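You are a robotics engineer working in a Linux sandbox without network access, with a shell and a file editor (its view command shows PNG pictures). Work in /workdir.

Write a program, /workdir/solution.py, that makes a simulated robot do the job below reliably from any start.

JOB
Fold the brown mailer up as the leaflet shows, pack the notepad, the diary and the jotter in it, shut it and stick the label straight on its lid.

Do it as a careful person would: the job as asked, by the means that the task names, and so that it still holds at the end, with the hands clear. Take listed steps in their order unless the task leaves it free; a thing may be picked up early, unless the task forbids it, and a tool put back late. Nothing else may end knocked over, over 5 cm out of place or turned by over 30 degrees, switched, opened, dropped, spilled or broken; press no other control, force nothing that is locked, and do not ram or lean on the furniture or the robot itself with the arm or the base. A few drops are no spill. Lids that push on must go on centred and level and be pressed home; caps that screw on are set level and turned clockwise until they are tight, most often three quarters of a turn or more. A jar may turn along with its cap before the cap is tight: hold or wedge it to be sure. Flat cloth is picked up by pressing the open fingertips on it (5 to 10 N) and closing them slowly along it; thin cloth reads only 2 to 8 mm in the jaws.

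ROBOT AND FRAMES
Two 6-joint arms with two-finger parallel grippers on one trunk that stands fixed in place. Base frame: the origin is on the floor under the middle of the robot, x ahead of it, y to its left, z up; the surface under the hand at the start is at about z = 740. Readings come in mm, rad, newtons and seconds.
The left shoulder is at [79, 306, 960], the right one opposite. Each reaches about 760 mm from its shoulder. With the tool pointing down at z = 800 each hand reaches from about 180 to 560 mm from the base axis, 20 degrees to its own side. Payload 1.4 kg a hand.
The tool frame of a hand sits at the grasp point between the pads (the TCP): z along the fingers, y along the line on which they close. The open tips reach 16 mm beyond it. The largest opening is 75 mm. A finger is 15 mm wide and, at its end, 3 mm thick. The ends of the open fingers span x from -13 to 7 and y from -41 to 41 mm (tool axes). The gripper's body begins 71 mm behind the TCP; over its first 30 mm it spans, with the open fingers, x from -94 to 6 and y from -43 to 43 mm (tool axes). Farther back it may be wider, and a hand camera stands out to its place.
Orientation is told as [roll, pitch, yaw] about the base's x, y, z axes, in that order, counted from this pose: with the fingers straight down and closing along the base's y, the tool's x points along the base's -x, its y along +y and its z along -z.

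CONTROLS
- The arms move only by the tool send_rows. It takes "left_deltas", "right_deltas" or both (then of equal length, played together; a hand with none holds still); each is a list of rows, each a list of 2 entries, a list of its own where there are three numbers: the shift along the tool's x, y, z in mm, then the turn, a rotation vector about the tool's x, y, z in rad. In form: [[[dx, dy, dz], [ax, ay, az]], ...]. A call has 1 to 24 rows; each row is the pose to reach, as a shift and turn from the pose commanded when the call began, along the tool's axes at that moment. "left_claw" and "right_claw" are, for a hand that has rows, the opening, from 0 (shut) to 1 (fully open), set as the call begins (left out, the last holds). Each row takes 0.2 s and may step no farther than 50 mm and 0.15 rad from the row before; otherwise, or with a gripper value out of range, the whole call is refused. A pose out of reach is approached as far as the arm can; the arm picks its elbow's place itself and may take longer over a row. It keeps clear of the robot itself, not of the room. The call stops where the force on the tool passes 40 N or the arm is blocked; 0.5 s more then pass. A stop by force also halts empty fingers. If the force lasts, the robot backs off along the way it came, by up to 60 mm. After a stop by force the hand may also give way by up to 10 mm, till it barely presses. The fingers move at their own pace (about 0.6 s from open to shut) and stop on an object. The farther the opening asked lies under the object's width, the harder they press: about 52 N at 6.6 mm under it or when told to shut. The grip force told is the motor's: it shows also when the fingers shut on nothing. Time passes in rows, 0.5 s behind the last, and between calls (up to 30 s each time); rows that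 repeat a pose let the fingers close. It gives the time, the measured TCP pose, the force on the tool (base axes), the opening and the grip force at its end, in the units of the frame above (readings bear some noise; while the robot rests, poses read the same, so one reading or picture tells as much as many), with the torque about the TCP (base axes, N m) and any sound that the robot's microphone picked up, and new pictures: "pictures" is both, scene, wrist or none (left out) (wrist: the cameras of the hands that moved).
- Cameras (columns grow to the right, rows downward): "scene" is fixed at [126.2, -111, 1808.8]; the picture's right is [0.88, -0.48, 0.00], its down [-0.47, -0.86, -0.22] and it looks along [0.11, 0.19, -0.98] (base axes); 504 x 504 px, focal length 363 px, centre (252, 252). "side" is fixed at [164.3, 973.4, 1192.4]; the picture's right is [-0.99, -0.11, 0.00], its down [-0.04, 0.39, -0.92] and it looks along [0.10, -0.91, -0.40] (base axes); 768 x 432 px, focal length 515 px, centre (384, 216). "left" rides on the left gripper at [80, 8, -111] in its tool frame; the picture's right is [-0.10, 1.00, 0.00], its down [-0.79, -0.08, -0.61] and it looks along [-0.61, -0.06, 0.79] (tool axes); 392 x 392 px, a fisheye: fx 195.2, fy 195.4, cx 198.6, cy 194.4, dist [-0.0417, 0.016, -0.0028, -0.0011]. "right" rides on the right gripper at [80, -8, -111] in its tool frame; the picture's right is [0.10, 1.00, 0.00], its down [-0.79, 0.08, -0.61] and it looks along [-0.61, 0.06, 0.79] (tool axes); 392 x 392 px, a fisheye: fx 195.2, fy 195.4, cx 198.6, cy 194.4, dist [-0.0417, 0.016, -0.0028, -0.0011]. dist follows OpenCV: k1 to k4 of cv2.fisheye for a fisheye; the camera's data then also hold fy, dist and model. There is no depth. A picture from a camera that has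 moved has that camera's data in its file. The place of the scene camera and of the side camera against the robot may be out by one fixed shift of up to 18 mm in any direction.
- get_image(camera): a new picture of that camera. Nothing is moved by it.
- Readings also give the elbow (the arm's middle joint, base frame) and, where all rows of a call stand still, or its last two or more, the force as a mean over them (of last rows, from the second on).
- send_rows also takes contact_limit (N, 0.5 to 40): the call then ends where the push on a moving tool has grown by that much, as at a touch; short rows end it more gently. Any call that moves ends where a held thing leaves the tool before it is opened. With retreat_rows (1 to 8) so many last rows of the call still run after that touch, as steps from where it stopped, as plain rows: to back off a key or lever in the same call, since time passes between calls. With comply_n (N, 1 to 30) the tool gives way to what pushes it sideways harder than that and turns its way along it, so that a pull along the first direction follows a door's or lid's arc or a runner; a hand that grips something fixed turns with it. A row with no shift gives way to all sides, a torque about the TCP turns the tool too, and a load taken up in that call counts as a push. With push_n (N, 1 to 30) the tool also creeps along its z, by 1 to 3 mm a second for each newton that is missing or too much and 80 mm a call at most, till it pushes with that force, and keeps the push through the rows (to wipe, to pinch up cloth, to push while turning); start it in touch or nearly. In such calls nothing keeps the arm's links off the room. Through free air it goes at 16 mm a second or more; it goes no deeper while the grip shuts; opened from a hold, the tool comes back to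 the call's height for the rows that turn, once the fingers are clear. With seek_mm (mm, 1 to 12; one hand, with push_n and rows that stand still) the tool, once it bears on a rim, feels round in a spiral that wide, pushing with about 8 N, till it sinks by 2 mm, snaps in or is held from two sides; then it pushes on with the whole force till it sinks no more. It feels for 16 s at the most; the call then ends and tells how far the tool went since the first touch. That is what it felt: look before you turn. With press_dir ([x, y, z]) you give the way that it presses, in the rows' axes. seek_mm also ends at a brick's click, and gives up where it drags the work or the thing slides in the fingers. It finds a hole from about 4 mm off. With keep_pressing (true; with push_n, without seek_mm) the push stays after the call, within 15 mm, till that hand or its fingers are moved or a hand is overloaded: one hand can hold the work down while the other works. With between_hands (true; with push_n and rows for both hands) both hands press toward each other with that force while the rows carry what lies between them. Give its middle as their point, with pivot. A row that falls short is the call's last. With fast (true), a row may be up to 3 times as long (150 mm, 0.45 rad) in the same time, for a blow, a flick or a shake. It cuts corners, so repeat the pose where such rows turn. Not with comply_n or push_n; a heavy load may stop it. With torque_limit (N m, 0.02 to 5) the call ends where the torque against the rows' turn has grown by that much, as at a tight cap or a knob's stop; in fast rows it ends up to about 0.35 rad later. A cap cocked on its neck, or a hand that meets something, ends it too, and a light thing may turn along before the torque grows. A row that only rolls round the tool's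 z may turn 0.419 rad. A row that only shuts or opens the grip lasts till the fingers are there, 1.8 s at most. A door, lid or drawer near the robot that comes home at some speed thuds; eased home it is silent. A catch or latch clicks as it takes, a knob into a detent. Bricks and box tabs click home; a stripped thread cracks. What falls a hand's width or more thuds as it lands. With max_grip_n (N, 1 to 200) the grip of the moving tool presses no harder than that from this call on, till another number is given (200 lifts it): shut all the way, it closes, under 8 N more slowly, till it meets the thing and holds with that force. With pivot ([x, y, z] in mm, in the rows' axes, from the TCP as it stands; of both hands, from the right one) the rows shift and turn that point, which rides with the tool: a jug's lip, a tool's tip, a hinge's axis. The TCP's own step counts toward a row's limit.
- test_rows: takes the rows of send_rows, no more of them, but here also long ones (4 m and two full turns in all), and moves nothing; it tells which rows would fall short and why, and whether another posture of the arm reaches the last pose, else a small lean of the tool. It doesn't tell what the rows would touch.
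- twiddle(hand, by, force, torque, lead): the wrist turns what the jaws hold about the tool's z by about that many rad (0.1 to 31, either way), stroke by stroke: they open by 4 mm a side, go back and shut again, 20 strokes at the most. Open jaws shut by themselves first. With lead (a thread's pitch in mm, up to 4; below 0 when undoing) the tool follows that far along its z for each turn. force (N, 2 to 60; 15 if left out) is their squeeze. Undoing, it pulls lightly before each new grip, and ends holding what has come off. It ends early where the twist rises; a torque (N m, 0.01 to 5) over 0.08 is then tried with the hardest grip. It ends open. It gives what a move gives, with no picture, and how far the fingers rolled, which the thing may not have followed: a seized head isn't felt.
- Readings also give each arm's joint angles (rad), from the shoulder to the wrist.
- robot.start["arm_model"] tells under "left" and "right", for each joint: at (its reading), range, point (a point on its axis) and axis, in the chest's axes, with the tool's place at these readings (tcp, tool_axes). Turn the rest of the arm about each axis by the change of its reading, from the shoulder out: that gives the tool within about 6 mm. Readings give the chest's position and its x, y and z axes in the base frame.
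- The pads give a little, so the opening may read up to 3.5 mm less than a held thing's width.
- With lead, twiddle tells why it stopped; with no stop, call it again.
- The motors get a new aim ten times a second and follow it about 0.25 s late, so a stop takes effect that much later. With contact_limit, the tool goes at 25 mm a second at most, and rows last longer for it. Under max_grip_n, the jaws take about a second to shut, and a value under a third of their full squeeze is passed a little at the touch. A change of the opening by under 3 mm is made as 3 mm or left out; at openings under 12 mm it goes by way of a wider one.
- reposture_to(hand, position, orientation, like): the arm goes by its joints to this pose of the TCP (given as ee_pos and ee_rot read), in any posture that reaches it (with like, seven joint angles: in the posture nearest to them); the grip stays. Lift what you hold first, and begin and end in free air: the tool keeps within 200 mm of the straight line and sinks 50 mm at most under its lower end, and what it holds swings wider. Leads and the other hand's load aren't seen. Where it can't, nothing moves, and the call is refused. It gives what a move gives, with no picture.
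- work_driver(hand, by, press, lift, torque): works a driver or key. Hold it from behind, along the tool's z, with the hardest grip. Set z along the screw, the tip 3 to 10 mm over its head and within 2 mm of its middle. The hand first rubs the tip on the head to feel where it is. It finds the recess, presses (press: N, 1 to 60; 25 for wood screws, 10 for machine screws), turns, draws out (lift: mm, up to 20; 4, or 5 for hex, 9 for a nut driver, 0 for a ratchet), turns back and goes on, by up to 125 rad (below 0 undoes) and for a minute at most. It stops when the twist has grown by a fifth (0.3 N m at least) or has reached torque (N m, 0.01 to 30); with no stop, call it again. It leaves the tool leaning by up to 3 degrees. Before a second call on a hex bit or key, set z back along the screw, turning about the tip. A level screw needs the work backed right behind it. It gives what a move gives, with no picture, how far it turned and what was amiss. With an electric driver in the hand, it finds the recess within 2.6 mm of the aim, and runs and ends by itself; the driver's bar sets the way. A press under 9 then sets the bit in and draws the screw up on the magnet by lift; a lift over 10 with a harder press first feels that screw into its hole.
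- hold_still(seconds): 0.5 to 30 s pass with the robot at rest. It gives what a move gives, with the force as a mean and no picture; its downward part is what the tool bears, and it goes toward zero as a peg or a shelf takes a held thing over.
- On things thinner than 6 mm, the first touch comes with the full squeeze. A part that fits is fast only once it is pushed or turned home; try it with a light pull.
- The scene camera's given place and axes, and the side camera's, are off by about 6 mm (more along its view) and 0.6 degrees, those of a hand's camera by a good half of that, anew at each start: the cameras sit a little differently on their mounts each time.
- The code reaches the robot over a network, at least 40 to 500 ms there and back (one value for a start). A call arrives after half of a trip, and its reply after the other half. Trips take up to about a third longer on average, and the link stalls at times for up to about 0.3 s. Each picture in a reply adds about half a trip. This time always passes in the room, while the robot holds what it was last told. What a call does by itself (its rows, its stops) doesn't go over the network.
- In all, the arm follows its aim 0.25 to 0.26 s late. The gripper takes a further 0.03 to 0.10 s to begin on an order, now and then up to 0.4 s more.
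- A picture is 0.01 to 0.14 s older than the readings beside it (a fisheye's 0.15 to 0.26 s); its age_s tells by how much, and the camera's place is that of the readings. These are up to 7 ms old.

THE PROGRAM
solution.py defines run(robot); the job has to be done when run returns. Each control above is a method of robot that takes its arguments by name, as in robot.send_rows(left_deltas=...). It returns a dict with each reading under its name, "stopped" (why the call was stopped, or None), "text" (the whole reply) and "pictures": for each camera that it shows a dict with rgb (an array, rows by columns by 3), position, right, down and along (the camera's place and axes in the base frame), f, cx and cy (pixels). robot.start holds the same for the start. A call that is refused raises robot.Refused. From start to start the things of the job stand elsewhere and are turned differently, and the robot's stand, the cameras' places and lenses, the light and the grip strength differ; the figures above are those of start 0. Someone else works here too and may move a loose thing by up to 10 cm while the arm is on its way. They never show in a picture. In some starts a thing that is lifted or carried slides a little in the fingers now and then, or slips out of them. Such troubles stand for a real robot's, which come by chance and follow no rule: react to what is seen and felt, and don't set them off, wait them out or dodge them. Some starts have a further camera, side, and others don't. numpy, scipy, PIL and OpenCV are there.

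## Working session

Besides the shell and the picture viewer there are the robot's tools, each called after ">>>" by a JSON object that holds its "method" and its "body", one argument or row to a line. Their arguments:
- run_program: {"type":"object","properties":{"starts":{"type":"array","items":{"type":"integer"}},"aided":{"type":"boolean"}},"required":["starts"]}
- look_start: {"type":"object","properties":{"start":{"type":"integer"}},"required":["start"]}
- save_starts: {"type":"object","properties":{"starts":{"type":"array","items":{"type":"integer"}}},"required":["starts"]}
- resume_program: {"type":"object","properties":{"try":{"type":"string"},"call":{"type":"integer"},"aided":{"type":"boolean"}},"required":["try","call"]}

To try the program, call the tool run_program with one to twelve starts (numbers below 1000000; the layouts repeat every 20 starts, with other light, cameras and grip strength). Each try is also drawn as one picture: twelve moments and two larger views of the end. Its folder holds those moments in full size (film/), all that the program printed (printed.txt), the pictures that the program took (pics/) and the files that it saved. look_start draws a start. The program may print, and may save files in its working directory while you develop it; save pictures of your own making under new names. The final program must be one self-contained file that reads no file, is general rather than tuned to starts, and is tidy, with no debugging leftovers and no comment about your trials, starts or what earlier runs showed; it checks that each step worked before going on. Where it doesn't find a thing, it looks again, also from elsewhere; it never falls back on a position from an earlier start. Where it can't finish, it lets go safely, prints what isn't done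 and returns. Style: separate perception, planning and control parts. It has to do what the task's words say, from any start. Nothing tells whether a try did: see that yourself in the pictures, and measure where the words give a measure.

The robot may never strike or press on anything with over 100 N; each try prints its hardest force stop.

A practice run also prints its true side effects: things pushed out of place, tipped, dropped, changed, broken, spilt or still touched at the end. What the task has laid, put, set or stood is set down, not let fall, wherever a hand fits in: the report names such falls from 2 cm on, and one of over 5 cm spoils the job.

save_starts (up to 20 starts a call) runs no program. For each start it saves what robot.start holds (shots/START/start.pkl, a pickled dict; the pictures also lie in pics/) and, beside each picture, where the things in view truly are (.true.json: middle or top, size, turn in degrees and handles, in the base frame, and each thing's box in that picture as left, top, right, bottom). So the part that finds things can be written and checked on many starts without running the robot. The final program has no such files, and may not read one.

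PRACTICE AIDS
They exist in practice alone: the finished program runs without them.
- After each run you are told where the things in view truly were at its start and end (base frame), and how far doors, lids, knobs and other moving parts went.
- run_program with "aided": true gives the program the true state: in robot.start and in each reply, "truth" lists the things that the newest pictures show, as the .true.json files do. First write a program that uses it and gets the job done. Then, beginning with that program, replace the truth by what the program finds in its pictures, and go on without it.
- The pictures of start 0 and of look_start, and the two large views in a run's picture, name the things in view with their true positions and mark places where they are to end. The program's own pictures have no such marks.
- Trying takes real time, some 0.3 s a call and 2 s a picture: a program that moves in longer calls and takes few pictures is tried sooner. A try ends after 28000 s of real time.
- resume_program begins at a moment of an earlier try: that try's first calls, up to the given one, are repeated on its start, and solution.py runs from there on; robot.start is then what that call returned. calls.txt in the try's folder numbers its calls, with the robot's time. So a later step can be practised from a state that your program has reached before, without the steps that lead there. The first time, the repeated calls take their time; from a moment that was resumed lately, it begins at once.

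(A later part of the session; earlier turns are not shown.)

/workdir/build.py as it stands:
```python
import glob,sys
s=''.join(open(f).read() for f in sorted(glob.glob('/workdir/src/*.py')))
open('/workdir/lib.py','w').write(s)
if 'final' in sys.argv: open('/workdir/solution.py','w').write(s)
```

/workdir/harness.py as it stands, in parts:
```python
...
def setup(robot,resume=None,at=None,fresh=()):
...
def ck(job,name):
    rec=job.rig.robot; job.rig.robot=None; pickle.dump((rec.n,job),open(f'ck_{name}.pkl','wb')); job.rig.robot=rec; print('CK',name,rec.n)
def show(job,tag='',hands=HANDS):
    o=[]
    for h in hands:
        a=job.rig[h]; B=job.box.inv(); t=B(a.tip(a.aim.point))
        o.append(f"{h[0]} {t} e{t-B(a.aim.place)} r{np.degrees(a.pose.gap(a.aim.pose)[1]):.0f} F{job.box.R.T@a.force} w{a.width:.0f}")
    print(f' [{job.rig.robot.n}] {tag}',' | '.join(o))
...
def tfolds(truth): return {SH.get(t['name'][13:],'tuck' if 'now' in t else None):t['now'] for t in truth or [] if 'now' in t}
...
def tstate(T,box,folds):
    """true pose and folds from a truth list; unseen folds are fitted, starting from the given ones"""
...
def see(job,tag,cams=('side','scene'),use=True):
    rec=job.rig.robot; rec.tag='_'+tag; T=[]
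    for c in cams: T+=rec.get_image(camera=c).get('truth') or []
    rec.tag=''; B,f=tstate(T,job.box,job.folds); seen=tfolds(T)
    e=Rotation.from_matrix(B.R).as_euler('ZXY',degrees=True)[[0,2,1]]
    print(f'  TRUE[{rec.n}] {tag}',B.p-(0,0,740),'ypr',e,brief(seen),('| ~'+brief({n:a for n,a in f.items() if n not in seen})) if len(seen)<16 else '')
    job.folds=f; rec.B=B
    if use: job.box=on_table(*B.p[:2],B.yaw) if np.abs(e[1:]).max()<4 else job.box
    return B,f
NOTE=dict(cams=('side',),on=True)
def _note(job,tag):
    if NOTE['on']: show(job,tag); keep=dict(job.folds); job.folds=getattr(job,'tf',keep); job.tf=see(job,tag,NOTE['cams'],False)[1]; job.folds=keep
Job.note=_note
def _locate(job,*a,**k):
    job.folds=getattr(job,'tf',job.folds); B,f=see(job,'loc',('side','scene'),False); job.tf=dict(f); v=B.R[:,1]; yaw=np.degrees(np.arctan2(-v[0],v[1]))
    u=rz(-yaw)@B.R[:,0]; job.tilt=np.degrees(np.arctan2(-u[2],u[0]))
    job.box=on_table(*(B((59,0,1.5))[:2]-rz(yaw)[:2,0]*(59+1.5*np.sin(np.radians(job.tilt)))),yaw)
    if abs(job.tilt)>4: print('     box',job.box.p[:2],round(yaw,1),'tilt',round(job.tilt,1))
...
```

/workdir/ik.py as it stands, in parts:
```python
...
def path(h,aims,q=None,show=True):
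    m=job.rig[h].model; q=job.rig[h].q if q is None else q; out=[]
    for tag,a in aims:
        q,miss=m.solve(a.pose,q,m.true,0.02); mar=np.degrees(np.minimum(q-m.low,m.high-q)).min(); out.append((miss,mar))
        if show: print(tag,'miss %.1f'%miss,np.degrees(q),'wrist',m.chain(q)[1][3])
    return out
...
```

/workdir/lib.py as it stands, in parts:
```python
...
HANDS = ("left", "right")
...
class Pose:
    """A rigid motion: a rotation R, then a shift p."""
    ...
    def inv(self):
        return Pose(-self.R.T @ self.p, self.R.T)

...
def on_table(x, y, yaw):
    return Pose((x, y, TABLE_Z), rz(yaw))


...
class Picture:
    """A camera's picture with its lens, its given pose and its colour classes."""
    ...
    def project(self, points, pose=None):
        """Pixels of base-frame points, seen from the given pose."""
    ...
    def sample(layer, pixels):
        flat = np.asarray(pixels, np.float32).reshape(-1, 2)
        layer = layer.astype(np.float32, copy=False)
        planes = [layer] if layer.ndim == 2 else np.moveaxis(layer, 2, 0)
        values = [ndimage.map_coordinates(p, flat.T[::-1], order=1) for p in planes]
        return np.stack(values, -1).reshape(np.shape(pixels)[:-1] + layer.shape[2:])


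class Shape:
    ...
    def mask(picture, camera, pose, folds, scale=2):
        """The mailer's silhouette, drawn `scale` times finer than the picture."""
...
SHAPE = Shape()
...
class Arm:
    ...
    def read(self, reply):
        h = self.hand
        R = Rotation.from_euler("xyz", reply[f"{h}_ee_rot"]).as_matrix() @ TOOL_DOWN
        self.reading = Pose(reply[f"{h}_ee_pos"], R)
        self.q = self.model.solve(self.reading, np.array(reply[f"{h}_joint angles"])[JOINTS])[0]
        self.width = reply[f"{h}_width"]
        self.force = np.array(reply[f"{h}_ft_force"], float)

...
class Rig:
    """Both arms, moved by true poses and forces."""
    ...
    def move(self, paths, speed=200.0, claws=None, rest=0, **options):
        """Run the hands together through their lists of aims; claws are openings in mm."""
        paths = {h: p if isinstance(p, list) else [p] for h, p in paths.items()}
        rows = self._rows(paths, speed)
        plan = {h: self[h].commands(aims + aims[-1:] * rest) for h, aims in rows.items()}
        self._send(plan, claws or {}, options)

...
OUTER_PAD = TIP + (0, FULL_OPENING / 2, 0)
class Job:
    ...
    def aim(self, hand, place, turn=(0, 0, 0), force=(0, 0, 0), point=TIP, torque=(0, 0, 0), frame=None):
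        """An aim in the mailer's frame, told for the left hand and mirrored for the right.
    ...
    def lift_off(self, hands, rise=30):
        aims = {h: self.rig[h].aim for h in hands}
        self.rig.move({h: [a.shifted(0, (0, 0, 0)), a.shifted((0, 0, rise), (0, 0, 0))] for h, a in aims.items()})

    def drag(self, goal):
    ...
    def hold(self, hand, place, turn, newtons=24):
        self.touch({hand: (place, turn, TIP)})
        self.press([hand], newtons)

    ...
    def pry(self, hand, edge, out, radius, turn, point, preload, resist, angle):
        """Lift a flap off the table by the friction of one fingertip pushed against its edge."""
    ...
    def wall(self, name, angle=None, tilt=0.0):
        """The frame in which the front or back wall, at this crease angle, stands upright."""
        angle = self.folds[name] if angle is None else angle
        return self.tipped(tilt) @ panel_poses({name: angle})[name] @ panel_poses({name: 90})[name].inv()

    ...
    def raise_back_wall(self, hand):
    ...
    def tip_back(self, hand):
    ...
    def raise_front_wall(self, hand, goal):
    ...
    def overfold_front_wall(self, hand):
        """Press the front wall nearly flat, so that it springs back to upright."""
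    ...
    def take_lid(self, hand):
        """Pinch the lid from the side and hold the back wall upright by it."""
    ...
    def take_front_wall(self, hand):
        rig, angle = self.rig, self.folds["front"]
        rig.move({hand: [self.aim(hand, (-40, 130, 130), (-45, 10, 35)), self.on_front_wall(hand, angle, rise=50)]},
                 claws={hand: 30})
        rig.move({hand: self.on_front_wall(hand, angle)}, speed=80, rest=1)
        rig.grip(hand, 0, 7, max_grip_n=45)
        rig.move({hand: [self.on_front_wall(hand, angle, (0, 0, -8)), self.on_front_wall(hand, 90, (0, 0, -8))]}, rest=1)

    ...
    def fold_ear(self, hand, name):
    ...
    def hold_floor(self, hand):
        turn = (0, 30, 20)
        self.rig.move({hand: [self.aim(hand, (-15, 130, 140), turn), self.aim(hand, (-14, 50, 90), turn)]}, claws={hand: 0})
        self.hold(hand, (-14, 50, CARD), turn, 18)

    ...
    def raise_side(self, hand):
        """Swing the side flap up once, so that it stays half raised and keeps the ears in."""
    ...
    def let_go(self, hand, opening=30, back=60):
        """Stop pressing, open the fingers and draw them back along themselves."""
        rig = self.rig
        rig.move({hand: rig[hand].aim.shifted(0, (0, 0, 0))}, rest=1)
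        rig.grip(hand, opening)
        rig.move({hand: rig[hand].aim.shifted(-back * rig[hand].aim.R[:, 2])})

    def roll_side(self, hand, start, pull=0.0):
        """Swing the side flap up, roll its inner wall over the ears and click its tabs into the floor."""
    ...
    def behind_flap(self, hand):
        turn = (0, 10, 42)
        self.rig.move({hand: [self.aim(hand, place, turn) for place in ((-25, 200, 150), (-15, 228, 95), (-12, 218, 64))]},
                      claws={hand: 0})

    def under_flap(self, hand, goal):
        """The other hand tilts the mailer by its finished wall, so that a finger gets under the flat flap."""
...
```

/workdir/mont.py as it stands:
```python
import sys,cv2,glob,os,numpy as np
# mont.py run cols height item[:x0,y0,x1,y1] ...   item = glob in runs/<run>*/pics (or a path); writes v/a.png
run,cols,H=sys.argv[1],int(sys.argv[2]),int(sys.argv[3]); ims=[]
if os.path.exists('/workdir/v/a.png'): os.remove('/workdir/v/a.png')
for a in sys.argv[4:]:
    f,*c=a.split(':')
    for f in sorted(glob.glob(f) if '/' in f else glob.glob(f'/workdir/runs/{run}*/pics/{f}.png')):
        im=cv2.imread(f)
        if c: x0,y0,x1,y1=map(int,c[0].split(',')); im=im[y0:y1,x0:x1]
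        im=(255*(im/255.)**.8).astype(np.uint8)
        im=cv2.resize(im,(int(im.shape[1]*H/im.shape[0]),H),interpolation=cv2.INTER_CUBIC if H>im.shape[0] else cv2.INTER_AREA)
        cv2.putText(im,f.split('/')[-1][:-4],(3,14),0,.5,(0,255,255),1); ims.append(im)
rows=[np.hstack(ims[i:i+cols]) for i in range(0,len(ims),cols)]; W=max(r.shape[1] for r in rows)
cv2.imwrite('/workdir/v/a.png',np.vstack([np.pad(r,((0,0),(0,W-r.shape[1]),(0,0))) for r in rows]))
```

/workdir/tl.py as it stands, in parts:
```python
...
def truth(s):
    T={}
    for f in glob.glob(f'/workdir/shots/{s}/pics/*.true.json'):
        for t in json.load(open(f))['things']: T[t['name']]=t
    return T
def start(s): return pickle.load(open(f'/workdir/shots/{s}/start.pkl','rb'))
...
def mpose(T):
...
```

View /workdir/v/a.png

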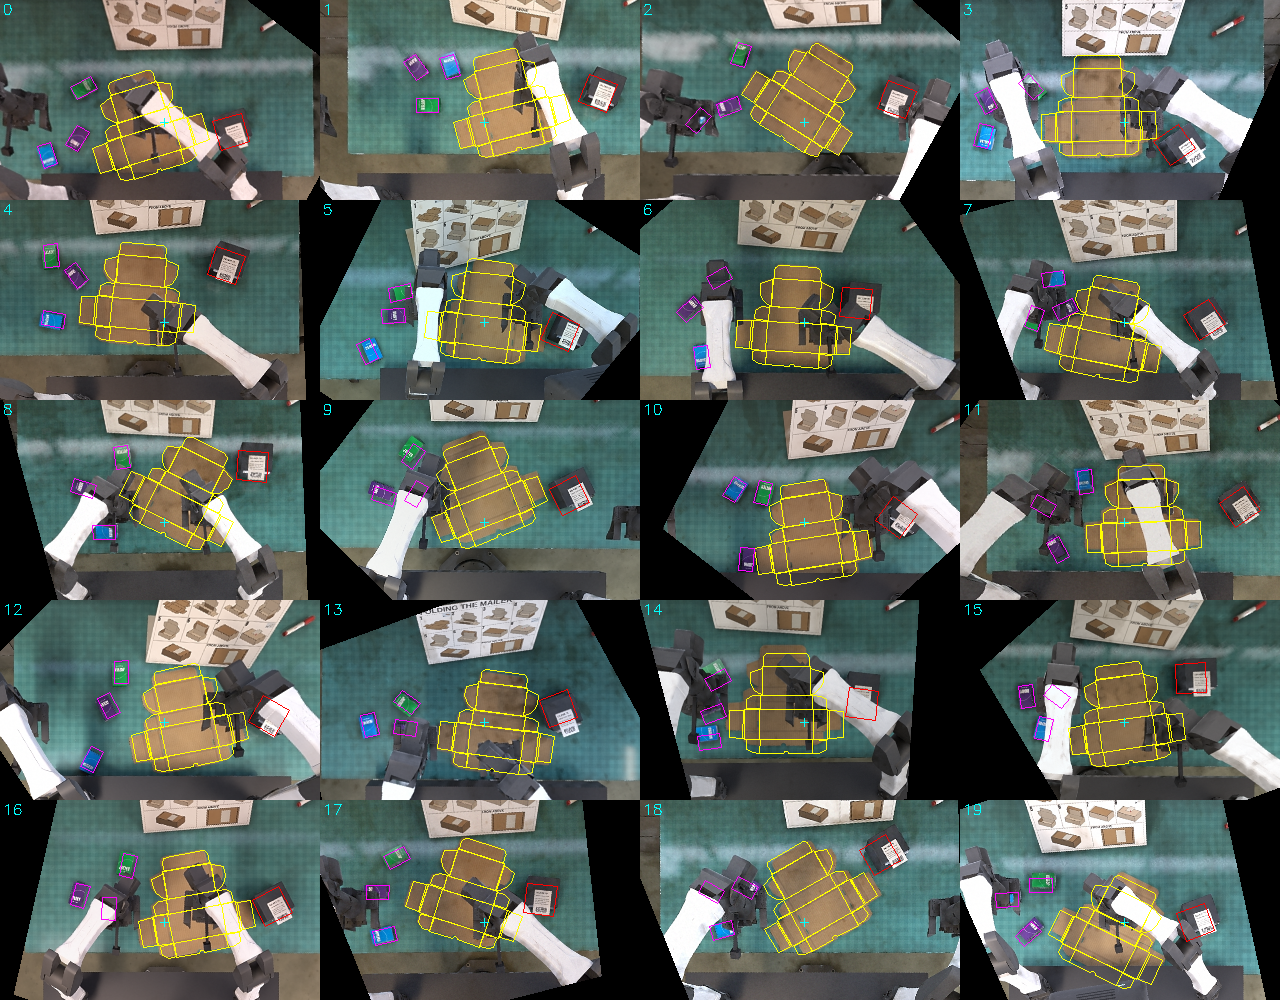

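```bash
cd /workdir
python3 - <<'E'
import re
s=open('harness.py').read()
s=s.replace('''    rec.tag=''; B,f=tstate(T,job.box,job.folds); seen=tfolds(T)''','''    rec.tag=''; O=getattr(job,'offset',Pose()); B,f=tstate(T,O.inv()@job.box,job.folds); B=O@B; seen=tfolds(T)''')
s=s.replace("B,f=see(job,'loc',('side','scene'),False)","B,f=see(job,'loc',[c for c in NOTE['loc'] if c in job.rig.cameras],False)")
s=s.replace("NOTE=dict(cams=('side',),on=True)","NOTE=dict(cams=('side',),on=True,loc=('side','scene','left','right'))")
s=s.replace("job.tf=see(job,tag,NOTE['cams'],False)[1]","job.tf=see(job,tag,[c if c in job.rig.cameras else 'scene' for c in NOTE['cams']],False)[1]")
s+='''
def align(job):
    """map truth into the model's frame, from the flat blank"""
    T=[]
    for c in job.rig.cameras-set(HANDS): T+=job.rig.robot.get_image(camera=c).get('truth') or []
    B,_=tstate(T,job.box,{}); job.offset=job.box@on_table(*B.p[:2],B.yaw).inv()
    print('offset',job.offset(B.p)-B.p,round(job.offset.yaw,2))
AIMS=[]
_send=Rig._send
def send(rig,plan,claws,options):
    import inspect
    st=[f.function for f in inspect.stack()[1:]]; st=[n for n in st if n not in('move','grip','run','<module>')]
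    job=rig.robot.job
    for h,rows in plan.items():
        for r in rows: AIMS.append((st,h,job.box,r[0],claws.get(h,rig[h].width),rig.robot.n))
    pickle.dump(AIMS,open('aims.pkl','wb'))
    return _send(rig,plan,claws,options)
Rig._send=send
'''
open('harness.py','w').write(s)
E
cat > solution.py <<'E'
import sys; sys.path.insert(0,'/workdir'); from harness import *
L,R='left','right'
@guard
def run(robot):
    job,rec=setup(robot,('102_start15','survey')); rig=job.rig; NOTE['on']=False
    align(job); job.folds={}
    rig.move({h:job.aim(h,(0,110,80),(0,0,10)) for h in HANDS})
    goal=on_table(350,-10,4)
    for i in range(2):
        job.drag(goal); show(job,'dragged'); job.locate()
    ck(job,'drag')
    rig.move({R:job.aim(R,(165,50,50),(0,10,20)),L:job.aim(L,(180,160,50),(0,5,15),point=OUTER_PAD)},claws={L:75,R:0})
    job.hold(R,(165,50,3),(0,10,20))
    print(job.pry(L,(180,146,0),(0,1,0),48.5,(0,5,15),OUTER_PAD,9,2,55))
    job.lift_off([R],60); job.locate(); ck(job,'wing')
    job.raise_back_wall(L); job.locate(); ck(job,'raised')
    job.tip_back(L)
    job.raise_front_wall(R,on_table(388,0,6)); ck(job,'carried')
    rig.move({R:job.aim(R,(-59,60,34),(-90,0,20),(0,0,-2),frame=job.wall('front',60))})
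    job.let_go(R); job.locate()
    job.overfold_front_wall(L)
    rig.move({L:job.aim(L,(-100,90,100),(20,0,15))}); job.locate(); ck(job,'front')
    job.fold_ear(L,'front'); job.locate(); job.fold_ear(L,'back'); job.locate(); ck(job,'lears')
    job.take_front_wall(L); job.lift_off([R],90); rig.move({R:job.aim(R,(-40,200,130),(20,5,20))}); job.locate(); ck(job,'pinch')
    job.fold_ear(R,'front'); job.locate(); job.fold_ear(R,'back'); job.locate(); ck(job,'rears')
    job.raise_side(R); job.locate(); ck(job,'flap')
    job.hold_floor(R); job.let_go(L); rig.move({L:job.aim(L,(-30,180,170),(-45,10,40))}); job.locate()
    job.take_lid(L); job.lift_off([R],120); job.behind_flap(R); job.locate(); ck(job,'lid')
    print('click',job.roll_side(R,job.folds['right outer'],5)); job.let_go(L,50,110); job.locate(); ck(job,'right')
    job.under_flap(L,on_table(400,0,-3)); print('click',job.roll_side(L,30)); job.let_go(L,30,80); job.locate(); ck(job,'box')
E
python3 build.py
```

```text
(no output)
```

>>> {"method": "resume_program", "body": {
  "try": "runs/102_start15",
  "call": 30,
  "aided": true
}}

```text
start 15: the program ran to its end; ended at 335 s after 197 calls; force stops 0; side effects: order box right side is still touched; order box right inner is still touched; picture: runs/103_start15/film.png
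truly, at the start (base frame, mm): brown mailer middle [322.0, -11.0, 741.0], turned -82.0 degrees; notepad middle [342.0, 322.0, 748.0], turned -13.0 degrees; brown mailer inside top [326.0, -10.0, 743.0], turned -82.0 degrees; diary middle [472.0, 390.0, 748.0], turned 6.0 degrees; jotter middle [472.0, 270.0, 748.0], turned -127.0 degrees; label middle [506.0, -268.0, 815.0], turned -88.0 degrees; brown mailer front wall middle [235.0, -23.0, 741.0], turned to 0.0 degrees (shut 90.0, open 0.0); brown mailer left inner wall middle [295.0, 189.0, 741.0], turned to 0.0 degrees (shut 90.0, open 0.0); brown mailer right front ear middle [254.0, -153.0, 741.0], turned to -0.0 degrees (shut 90.0, open 0.0); brown mailer right outer wall middle [341.0, -147.0, 741.0], turned to 0.0 degrees (shut 90.0, open 0.0); brown mailer left wall top middle [299.0, 157.0, 741.0], turned to 0.0 degrees (shut 90.0, open 0.0); brown mailer left back ear middle [390.0, 131.0, 741.0], turned to 0.0 degrees (shut 90.0, open 0.0); brown mailer left front ear middle [219.0, 107.0, 741.0], turned to -0.0 degrees (shut 90.0, open 0.0); brown mailer back wall middle [410.0, 1.0, 741.0], turned to -0.0 degrees (shut 90.0, open 0.0); brown mailer left outer wall middle [304.0, 125.0, 741.0], turned to 0.0 degrees (shut 90.0, open 0.0); brown mailer right wall top middle [345.0, -179.0, 741.0], turned to 0.0 degrees (shut 90.0, open 0.0)
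truly, at the end (base frame, mm): brown mailer middle [403.0, 1.0, 743.0], turned -93.0 degrees; notepad middle [342.0, 322.0, 748.0], turned -13.0 degrees; brown mailer inside top [407.0, 1.0, 744.0], turned -93.0 degrees; diary middle [472.0, 390.0, 748.0], turned 6.0 degrees; jotter middle [473.0, 270.0, 748.0], turned -126.0 degrees; label middle [506.0, -268.0, 815.0], turned -88.0 degrees; brown mailer right inner wall middle [398.0, -101.0, 773.0], turned to 100.4 degrees (shut 90.0, open 0.0); brown mailer right outer wall middle [398.0, -107.0, 772.0], turned to 89.7 degrees (shut 90.0, open 0.0); brown mailer right wall top middle [397.0, -104.0, 801.0], turned to 80.1 degrees (shut 90.0, open 0.0); brown mailer right front ear middle [365.0, -102.0, 770.0], turned to 89.5 degrees (shut 90.0, open 0.0); brown mailer left inner wall middle [408.0, 127.0, 815.0], turned to 61.1 degrees (shut 90.0, open 0.0); brown mailer right back ear middle [475.0, -132.0, 766.0], turned to -19.8 degrees (shut 90.0, open 0.0); brown mailer left front ear middle [375.0, 109.0, 770.0], turned to 86.6 degrees (shut 90.0, open 0.0); brown mailer left wall top middle [409.0, 146.0, 792.0], turned to 22.6 degrees (shut 90.0, open 0.0); brown mailer front wall middle [344.0, 4.0, 770.0], turned to 89.6 degrees (shut 90.0, open 0.0); brown mailer left outer wall middle [409.0, 127.0, 766.0], turned to 51.8 degrees (shut 90.0, open 0.0)
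truly, parts that move: brown mailer front wall turns from 90 (shut) to 0 (open) degrees: 0 at the start, 0 to 161.9 on the way, 89.6 at the end; brown mailer left inner wall turns from 90 (shut) to 0 (open) degrees: 0 at the start, 0 to 108.8 on the way, 61.1 at the end; brown mailer right front ear turns from 90 (shut) to 0 (open) degrees: -0 at the start, -78.9 to 171.8 on the way, 89.5 at the end; brown mailer right outer wall turns from 90 (shut) to 0 (open) degrees: 0 at the start, 0 to 90 on the way, 89.7 at the end; brown mailer left wall top turns from 90 (shut) to 0 (open) degrees: 0 at the start, 0 to 22.6 on the way, 22.6 at the end; brown mailer left back ear turns from 90 (shut) to 0 (open) degrees: 0 at the start, 0 to 172 on the way, 89.3 at the end; brown mailer left front ear turns from 90 (shut) to 0 (open) degrees: -0 at the start, -78.9 to 166.8 on the way, 86.6 at the end; brown mailer back wall turns from 90 (shut) to 0 (open) degrees: -0 at the start, -0 to 91.3 on the way, 66.5 at the end
```

```bash
cd /workdir; ./lg 103
```

```text
resumed at 30 off 0.3
offset [7.6 1.1 0. ] 0.08
 [38] dragged l [-1.3 88.9 64.7] e[ 0.  -1.8  0.7] r1 F[ 2.6 -1.7 -1.9] w0 | r [ -0.4 -91.1  62.5] e[ 0.4 -0.2  0.7] r0 F[-0.7  1.4 -1.2] w0
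  TRUE[42] loc [340.2  -9.8   1. ] ypr [ 7.3  0.  -0. ]  | ~
 [47] dragged l [-2.9 87.4 64.3] e[ 0.6 -2.2  0.1] r1 F[ 3.1 -1.1 -1.6] w0 | r [ -0.4 -89.2  62. ] e[1.8 0.5 0.1] r0 F[ 0.2  0.5 -2.2] w0
  TRUE[51] loc [342.5  -9.8   0.9] ypr [6.9 0.  0. ]  | ~
CK drag 51
True
  TRUE[66] loc [342.5  -9.7   1. ] ypr [6.9 0.  0. ] Lw=14 | ~
CK wing 66
  TRUE[78] loc [344.8  -7.9   0.4] ypr [ 6.4 -0.   0. ] back=45 front=1 Lw=16 | ~
CK raised 78
  TRUE[85] loc [361.5  -6.1  41.6] ypr [ 6.3 42.9 -0. ] back=42 Lw=16 | ~front=1
     box [345.8  -7.9] 6.3 tilt 42.9
  TRUE[94] loc [346.   -8.4   0.6] ypr [ 6.8 -0.1  0. ] back=41 front=99 Lw=16 | ~Lo=1
  TRUE[99] loc [387.5  -0.7   0.4] ypr [ 6.1 -0.1 -0.1] back=41 front=89 | ~Lo=1 Lw=16
CK carried 99
  TRUE[107] loc [385.4  -2.1   0.5] ypr [ 5.9 -0.1  0. ] front=52 Lw=16 | ~back=41
  TRUE[119] loc [385.8  -1.9   0.4] ypr [ 5.6 -0.  -0.1] back=41 front=90 | ~Lo=1 Lw=15
CK front 119
  TRUE[126] loc [385.9  -1.8   0.7] ypr [ 5.6 -0.1  0. ] back=41 front=82 | ~Lw=15
  TRUE[133] loc [385.4  -2.1   0.3] ypr [ 5.9 -0.  -0.1] back=31 front=82 Lw=15 | ~Lfe=86
CK lears 133
  TRUE[143] loc [385.4  -2.    0.6] ypr [ 5.9 -0.1 -0. ] back=31 front=90 | ~Lw=15
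CK pinch 143
  TRUE[150] loc [385.3  -2.    0.6] ypr [ 5.7 -0.1 -0. ] front=90 | ~back=31 Lw=15
  TRUE[157] loc [385.3  -2.1   0.7] ypr [ 5.8 -0.1 -0. ] front=90 | ~back=31 Lw=15
CK rears 157
  TRUE[168] loc [384.9   5.2   0.7] ypr [ 6.2 -0.   0.1] back=35 front=90 | ~Lw=15
CK flap 168
  TRUE[180] loc [384.9   4.8   0.5] ypr [ 6.2 -0.1  0. ] back=35 front=90 | ~Lw=15
  TRUE[191] loc [380.3   6.2   0.6] ypr [ 7.  -0.1 -0. ] back=85 Lw=4 lid=4 | ~front=90
CK lid 191
click False
   [199] heard: click, click
  TRUE[205] loc [378.    5.9   0.7] ypr [ 5.8 -0.4  0.1] back=82 front=90 Lw=10 lid=1 | ~Lbe=90
CK right 205
click False
  TRUE[227] loc [411.    2.3   1.7] ypr [-2.6 -1.1  0.1] front=90 | ~back=67 Lw=10 lid=1
CK box 227
```

```bash
cd /workdir; for d in runs/102_*; do echo $d; ls -l --time-style=full-iso $d/pics | awk '{print $7}' | sort | sed -n '3p;$p'; ls -l --time-style=full-iso $d | awk '{print $7,$9}' | sort | tail -4; done; head -5 runs/103_start15/calls.txt; ls -l --time-style=full-iso runs/103_start15/ck | awk '{print $7,$9}' | sort | awk 'NR%8==0'; nproc; free -g
```

```text
runs/102_start11
00:00:00.000000000
06:06:04.490795049
06:09:11.005725552 ck
06:09:13.569675571 pics
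06:09:13.657725433 data.pkl
06:09:26.013724878 film
runs/102_start15
00:00:00.000000000
06:06:05.759380918
06:09:14.697725386 ck
06:09:17.408731914 pics
06:09:17.489725260 data.pkl
06:09:25.417724904 film
runs/102_start4
00:00:00.000000000
06:05:58.373890433
06:08:53.753726326 ck
06:08:56.474628124 pics
06:08:56.713726193 data.pkl
06:09:04.993725822 film
1 2.4 s send_rows
2 2.6 s get_image
3 2.9 s get_image
4 3.1 s get_image
5 3.7 s get_image
06:16:44.004645505 42.pkl
06:16:55.747100112 54.pkl
06:17:14.289703848 66.pkl
06:17:38.791779393 78.pkl
06:18:05.092397224 94.pkl
06:18:24.598599318 110.pkl
06:19:00.834049871 126.pkl
06:19:33.526883123 138.pkl
06:20:26.407059360 158.pkl
06:20:58.500671827 170.pkl
06:21:16.896213100 182.pkl
06:21:44.425691716 194.pkl
06:22:08.399273132 206.pkl
06:22:25.005689894 214.pkl
06:22:51.023890858 222.pkl
2
               total        used        free      shared  buff/cache   available
Mem:               3           0           3           0           0           3
Swap:              0           0           0
```

```bash
cd /workdir; python3 mont.py 103 5 310 'p13[0-3]*_left' 'p13[0-3]*_right' 'p14[0-3]*_left' 'p14[0-3]*_right' 'p130*_side:180,30,600,400' 'p15[4-7]*_left' 'p15[4-7]*_right' 'p19[01]*_left' 'p19[01]*_right' 'p15[4-7]*_scene' 'p22[4-7]*_left' 'p22[4-7]*_right' 'p22[4-7]*_scene' 'p8[2-5]*_left' 'p08[2-5]*_left' 'p08[2-5]*_right'
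```

```text
(no output)
```

View /workdir/v/a.png

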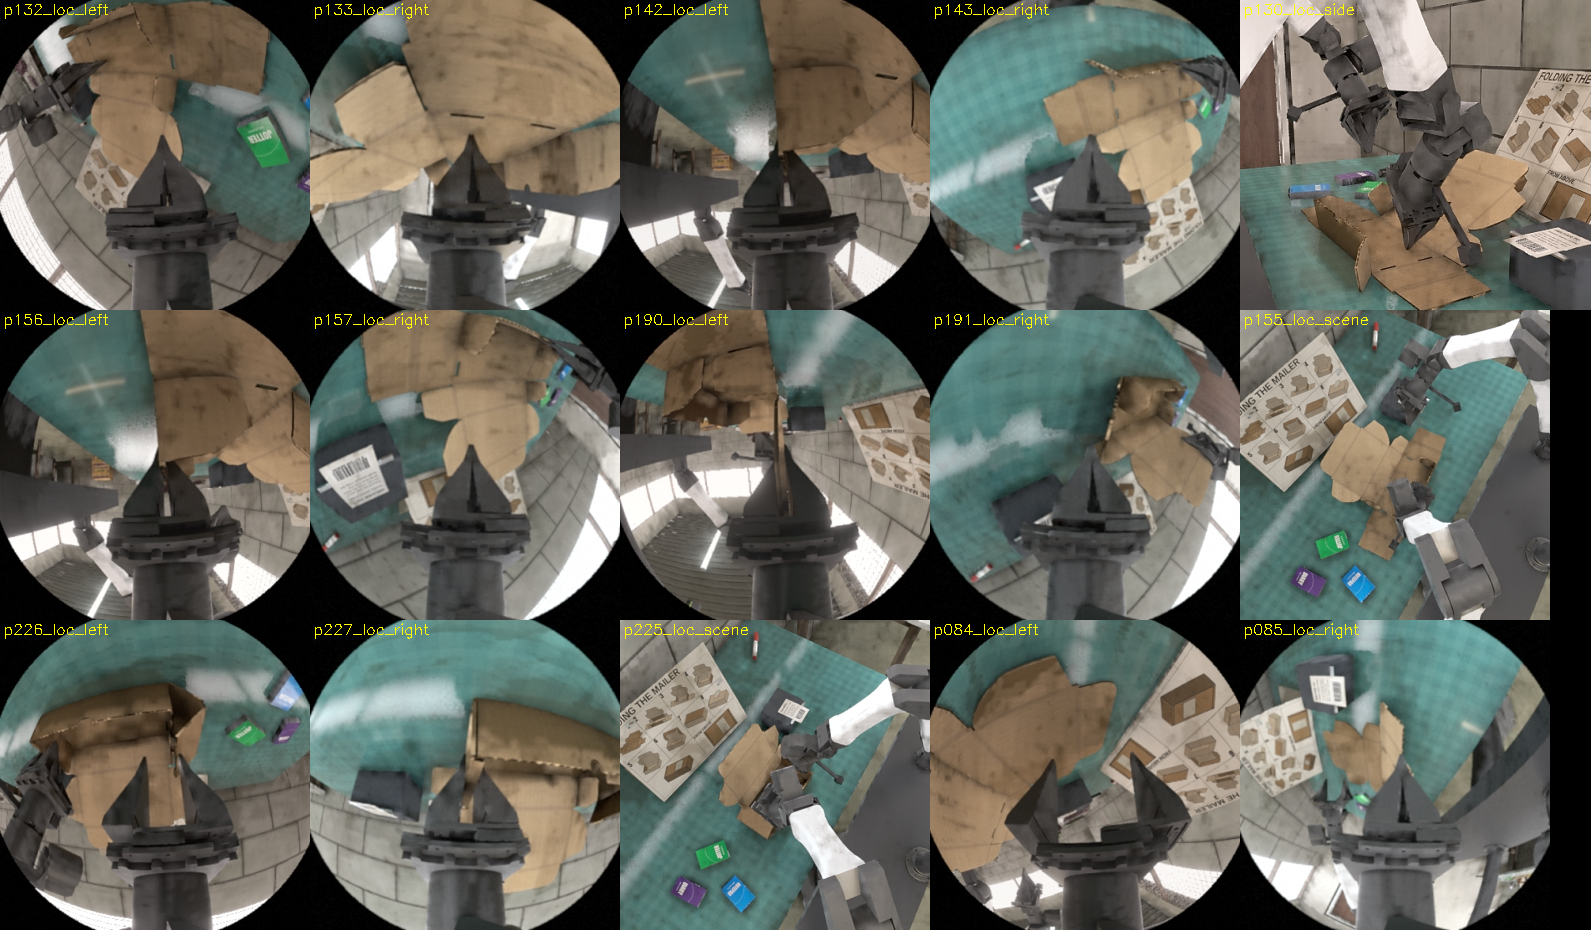

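```bash
cd /workdir; cat > t37.py <<'E'
from lib import *
import tl
np.set_printoptions(precision=2,suppress=True,linewidth=200)
A={}
for s in range(20):
    st=tl.start(s); T=tl.truth(s); M=tl.mpose(T); o=f'{s:2d}'
    for c in ('scene','left','right'):
        p=Picture(c,st['pictures'][c]); ch=np.stack([p.warm,p.yellow,p.light],-1)
        m=SHAPE.mask(p,p.pose,M,{},1)>0
        cd=np.median(ch[m&p.card],0) if (m&p.card).sum()>200 else None
        tb=np.median(ch[p.warm<-.2],0); 
        row={'card':cd,'table':tb}
        if c=='scene':
            w=p.light>215; row['white']=np.median(ch[w],0) if w.sum()>100 else None
            for n in ('notepad','diary','jotter'):
                b=T[n]; g=on_table(*b['centre'][:2],b['yaw'])([(u,v,16) for u in np.linspace(-36,36,13) for v in np.linspace(-20,20,9)])
                x=p.sample(ch,p.project(g)); x=x[np.hypot(x[:,0],x[:,1])>.35]
                row[n]=np.median(x,0) if len(x)>60 else None
        for k,v in row.items():
            if v is not None: A.setdefault((c[0]=='s',k),[]).append(v); 
            if v is not None and cd is not None and k!='card': A.setdefault((c[0]=='s',k+'-card'),[]).append(v-cd*(1,1,0))
for k,v in sorted(A.items()): v=np.array(v); print(k,len(v),'min',v.min(0),'med',np.median(v,0),'max',v.max(0))
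E
python3 t37.py
```

```text
(False, 'card') 40 min [ 0.19  0.2  91.46] med [  0.24   0.3  127.68] max [  0.31   0.41 175.07]
(False, 'table') 40 min [-0.46 -0.06 78.  ] med [ -0.4    0.04 108.31] max [ -0.32   0.09 133.95]
(False, 'table-card') 40 min [-0.67 -0.32 78.  ] med [ -0.64  -0.27 108.31] max [ -0.61  -0.24 133.95]
(True, 'card') 20 min [ 0.14  0.22 92.01] med [  0.23   0.3  112.13] max [  0.3    0.35 147.35]
(True, 'diary') 16 min [-0.42 -0.8  64.36] med [ 0.44 -0.7  84.29] max [  0.55   0.02 121.26]
(True, 'diary-card') 16 min [-0.61 -1.1  64.36] med [ 0.2  -1.01 84.29] max [  0.28  -0.26 121.26]
(True, 'jotter') 13 min [-1.5   0.38 68.06] med [-1.08  0.59 87.29] max [ -0.8    0.68 100.15]
(True, 'jotter-card') 13 min [-1.75  0.07 68.06] med [-1.33  0.32 87.29] max [ -1.05   0.39 100.15]
(True, 'notepad') 16 min [-2.52 -0.55 83.25] med [ -1.67  -0.42 117.04] max [ -0.46  -0.09 146.89]
(True, 'notepad-card') 16 min [-2.77 -0.86 83.25] med [ -1.85  -0.74 117.04] max [ -0.65  -0.37 146.89]
(True, 'table') 20 min [-0.52 -0.03 77.02] med [-0.41  0.04 88.5 ] max [ -0.33   0.09 114.1 ]
(True, 'table-card') 20 min [-0.66 -0.28 77.02] med [-0.64 -0.25 88.5 ] max [ -0.61  -0.22 114.1 ]
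(True, 'white') 20 min [ -0.11  -0.02 222.68] med [  0.01   0.   239.24] max [  0.08   0.02 256.23]
(True, 'white-card') 20 min [ -0.25  -0.34 222.68] med [ -0.21  -0.3  239.24] max [ -0.19  -0.22 256.23]
```

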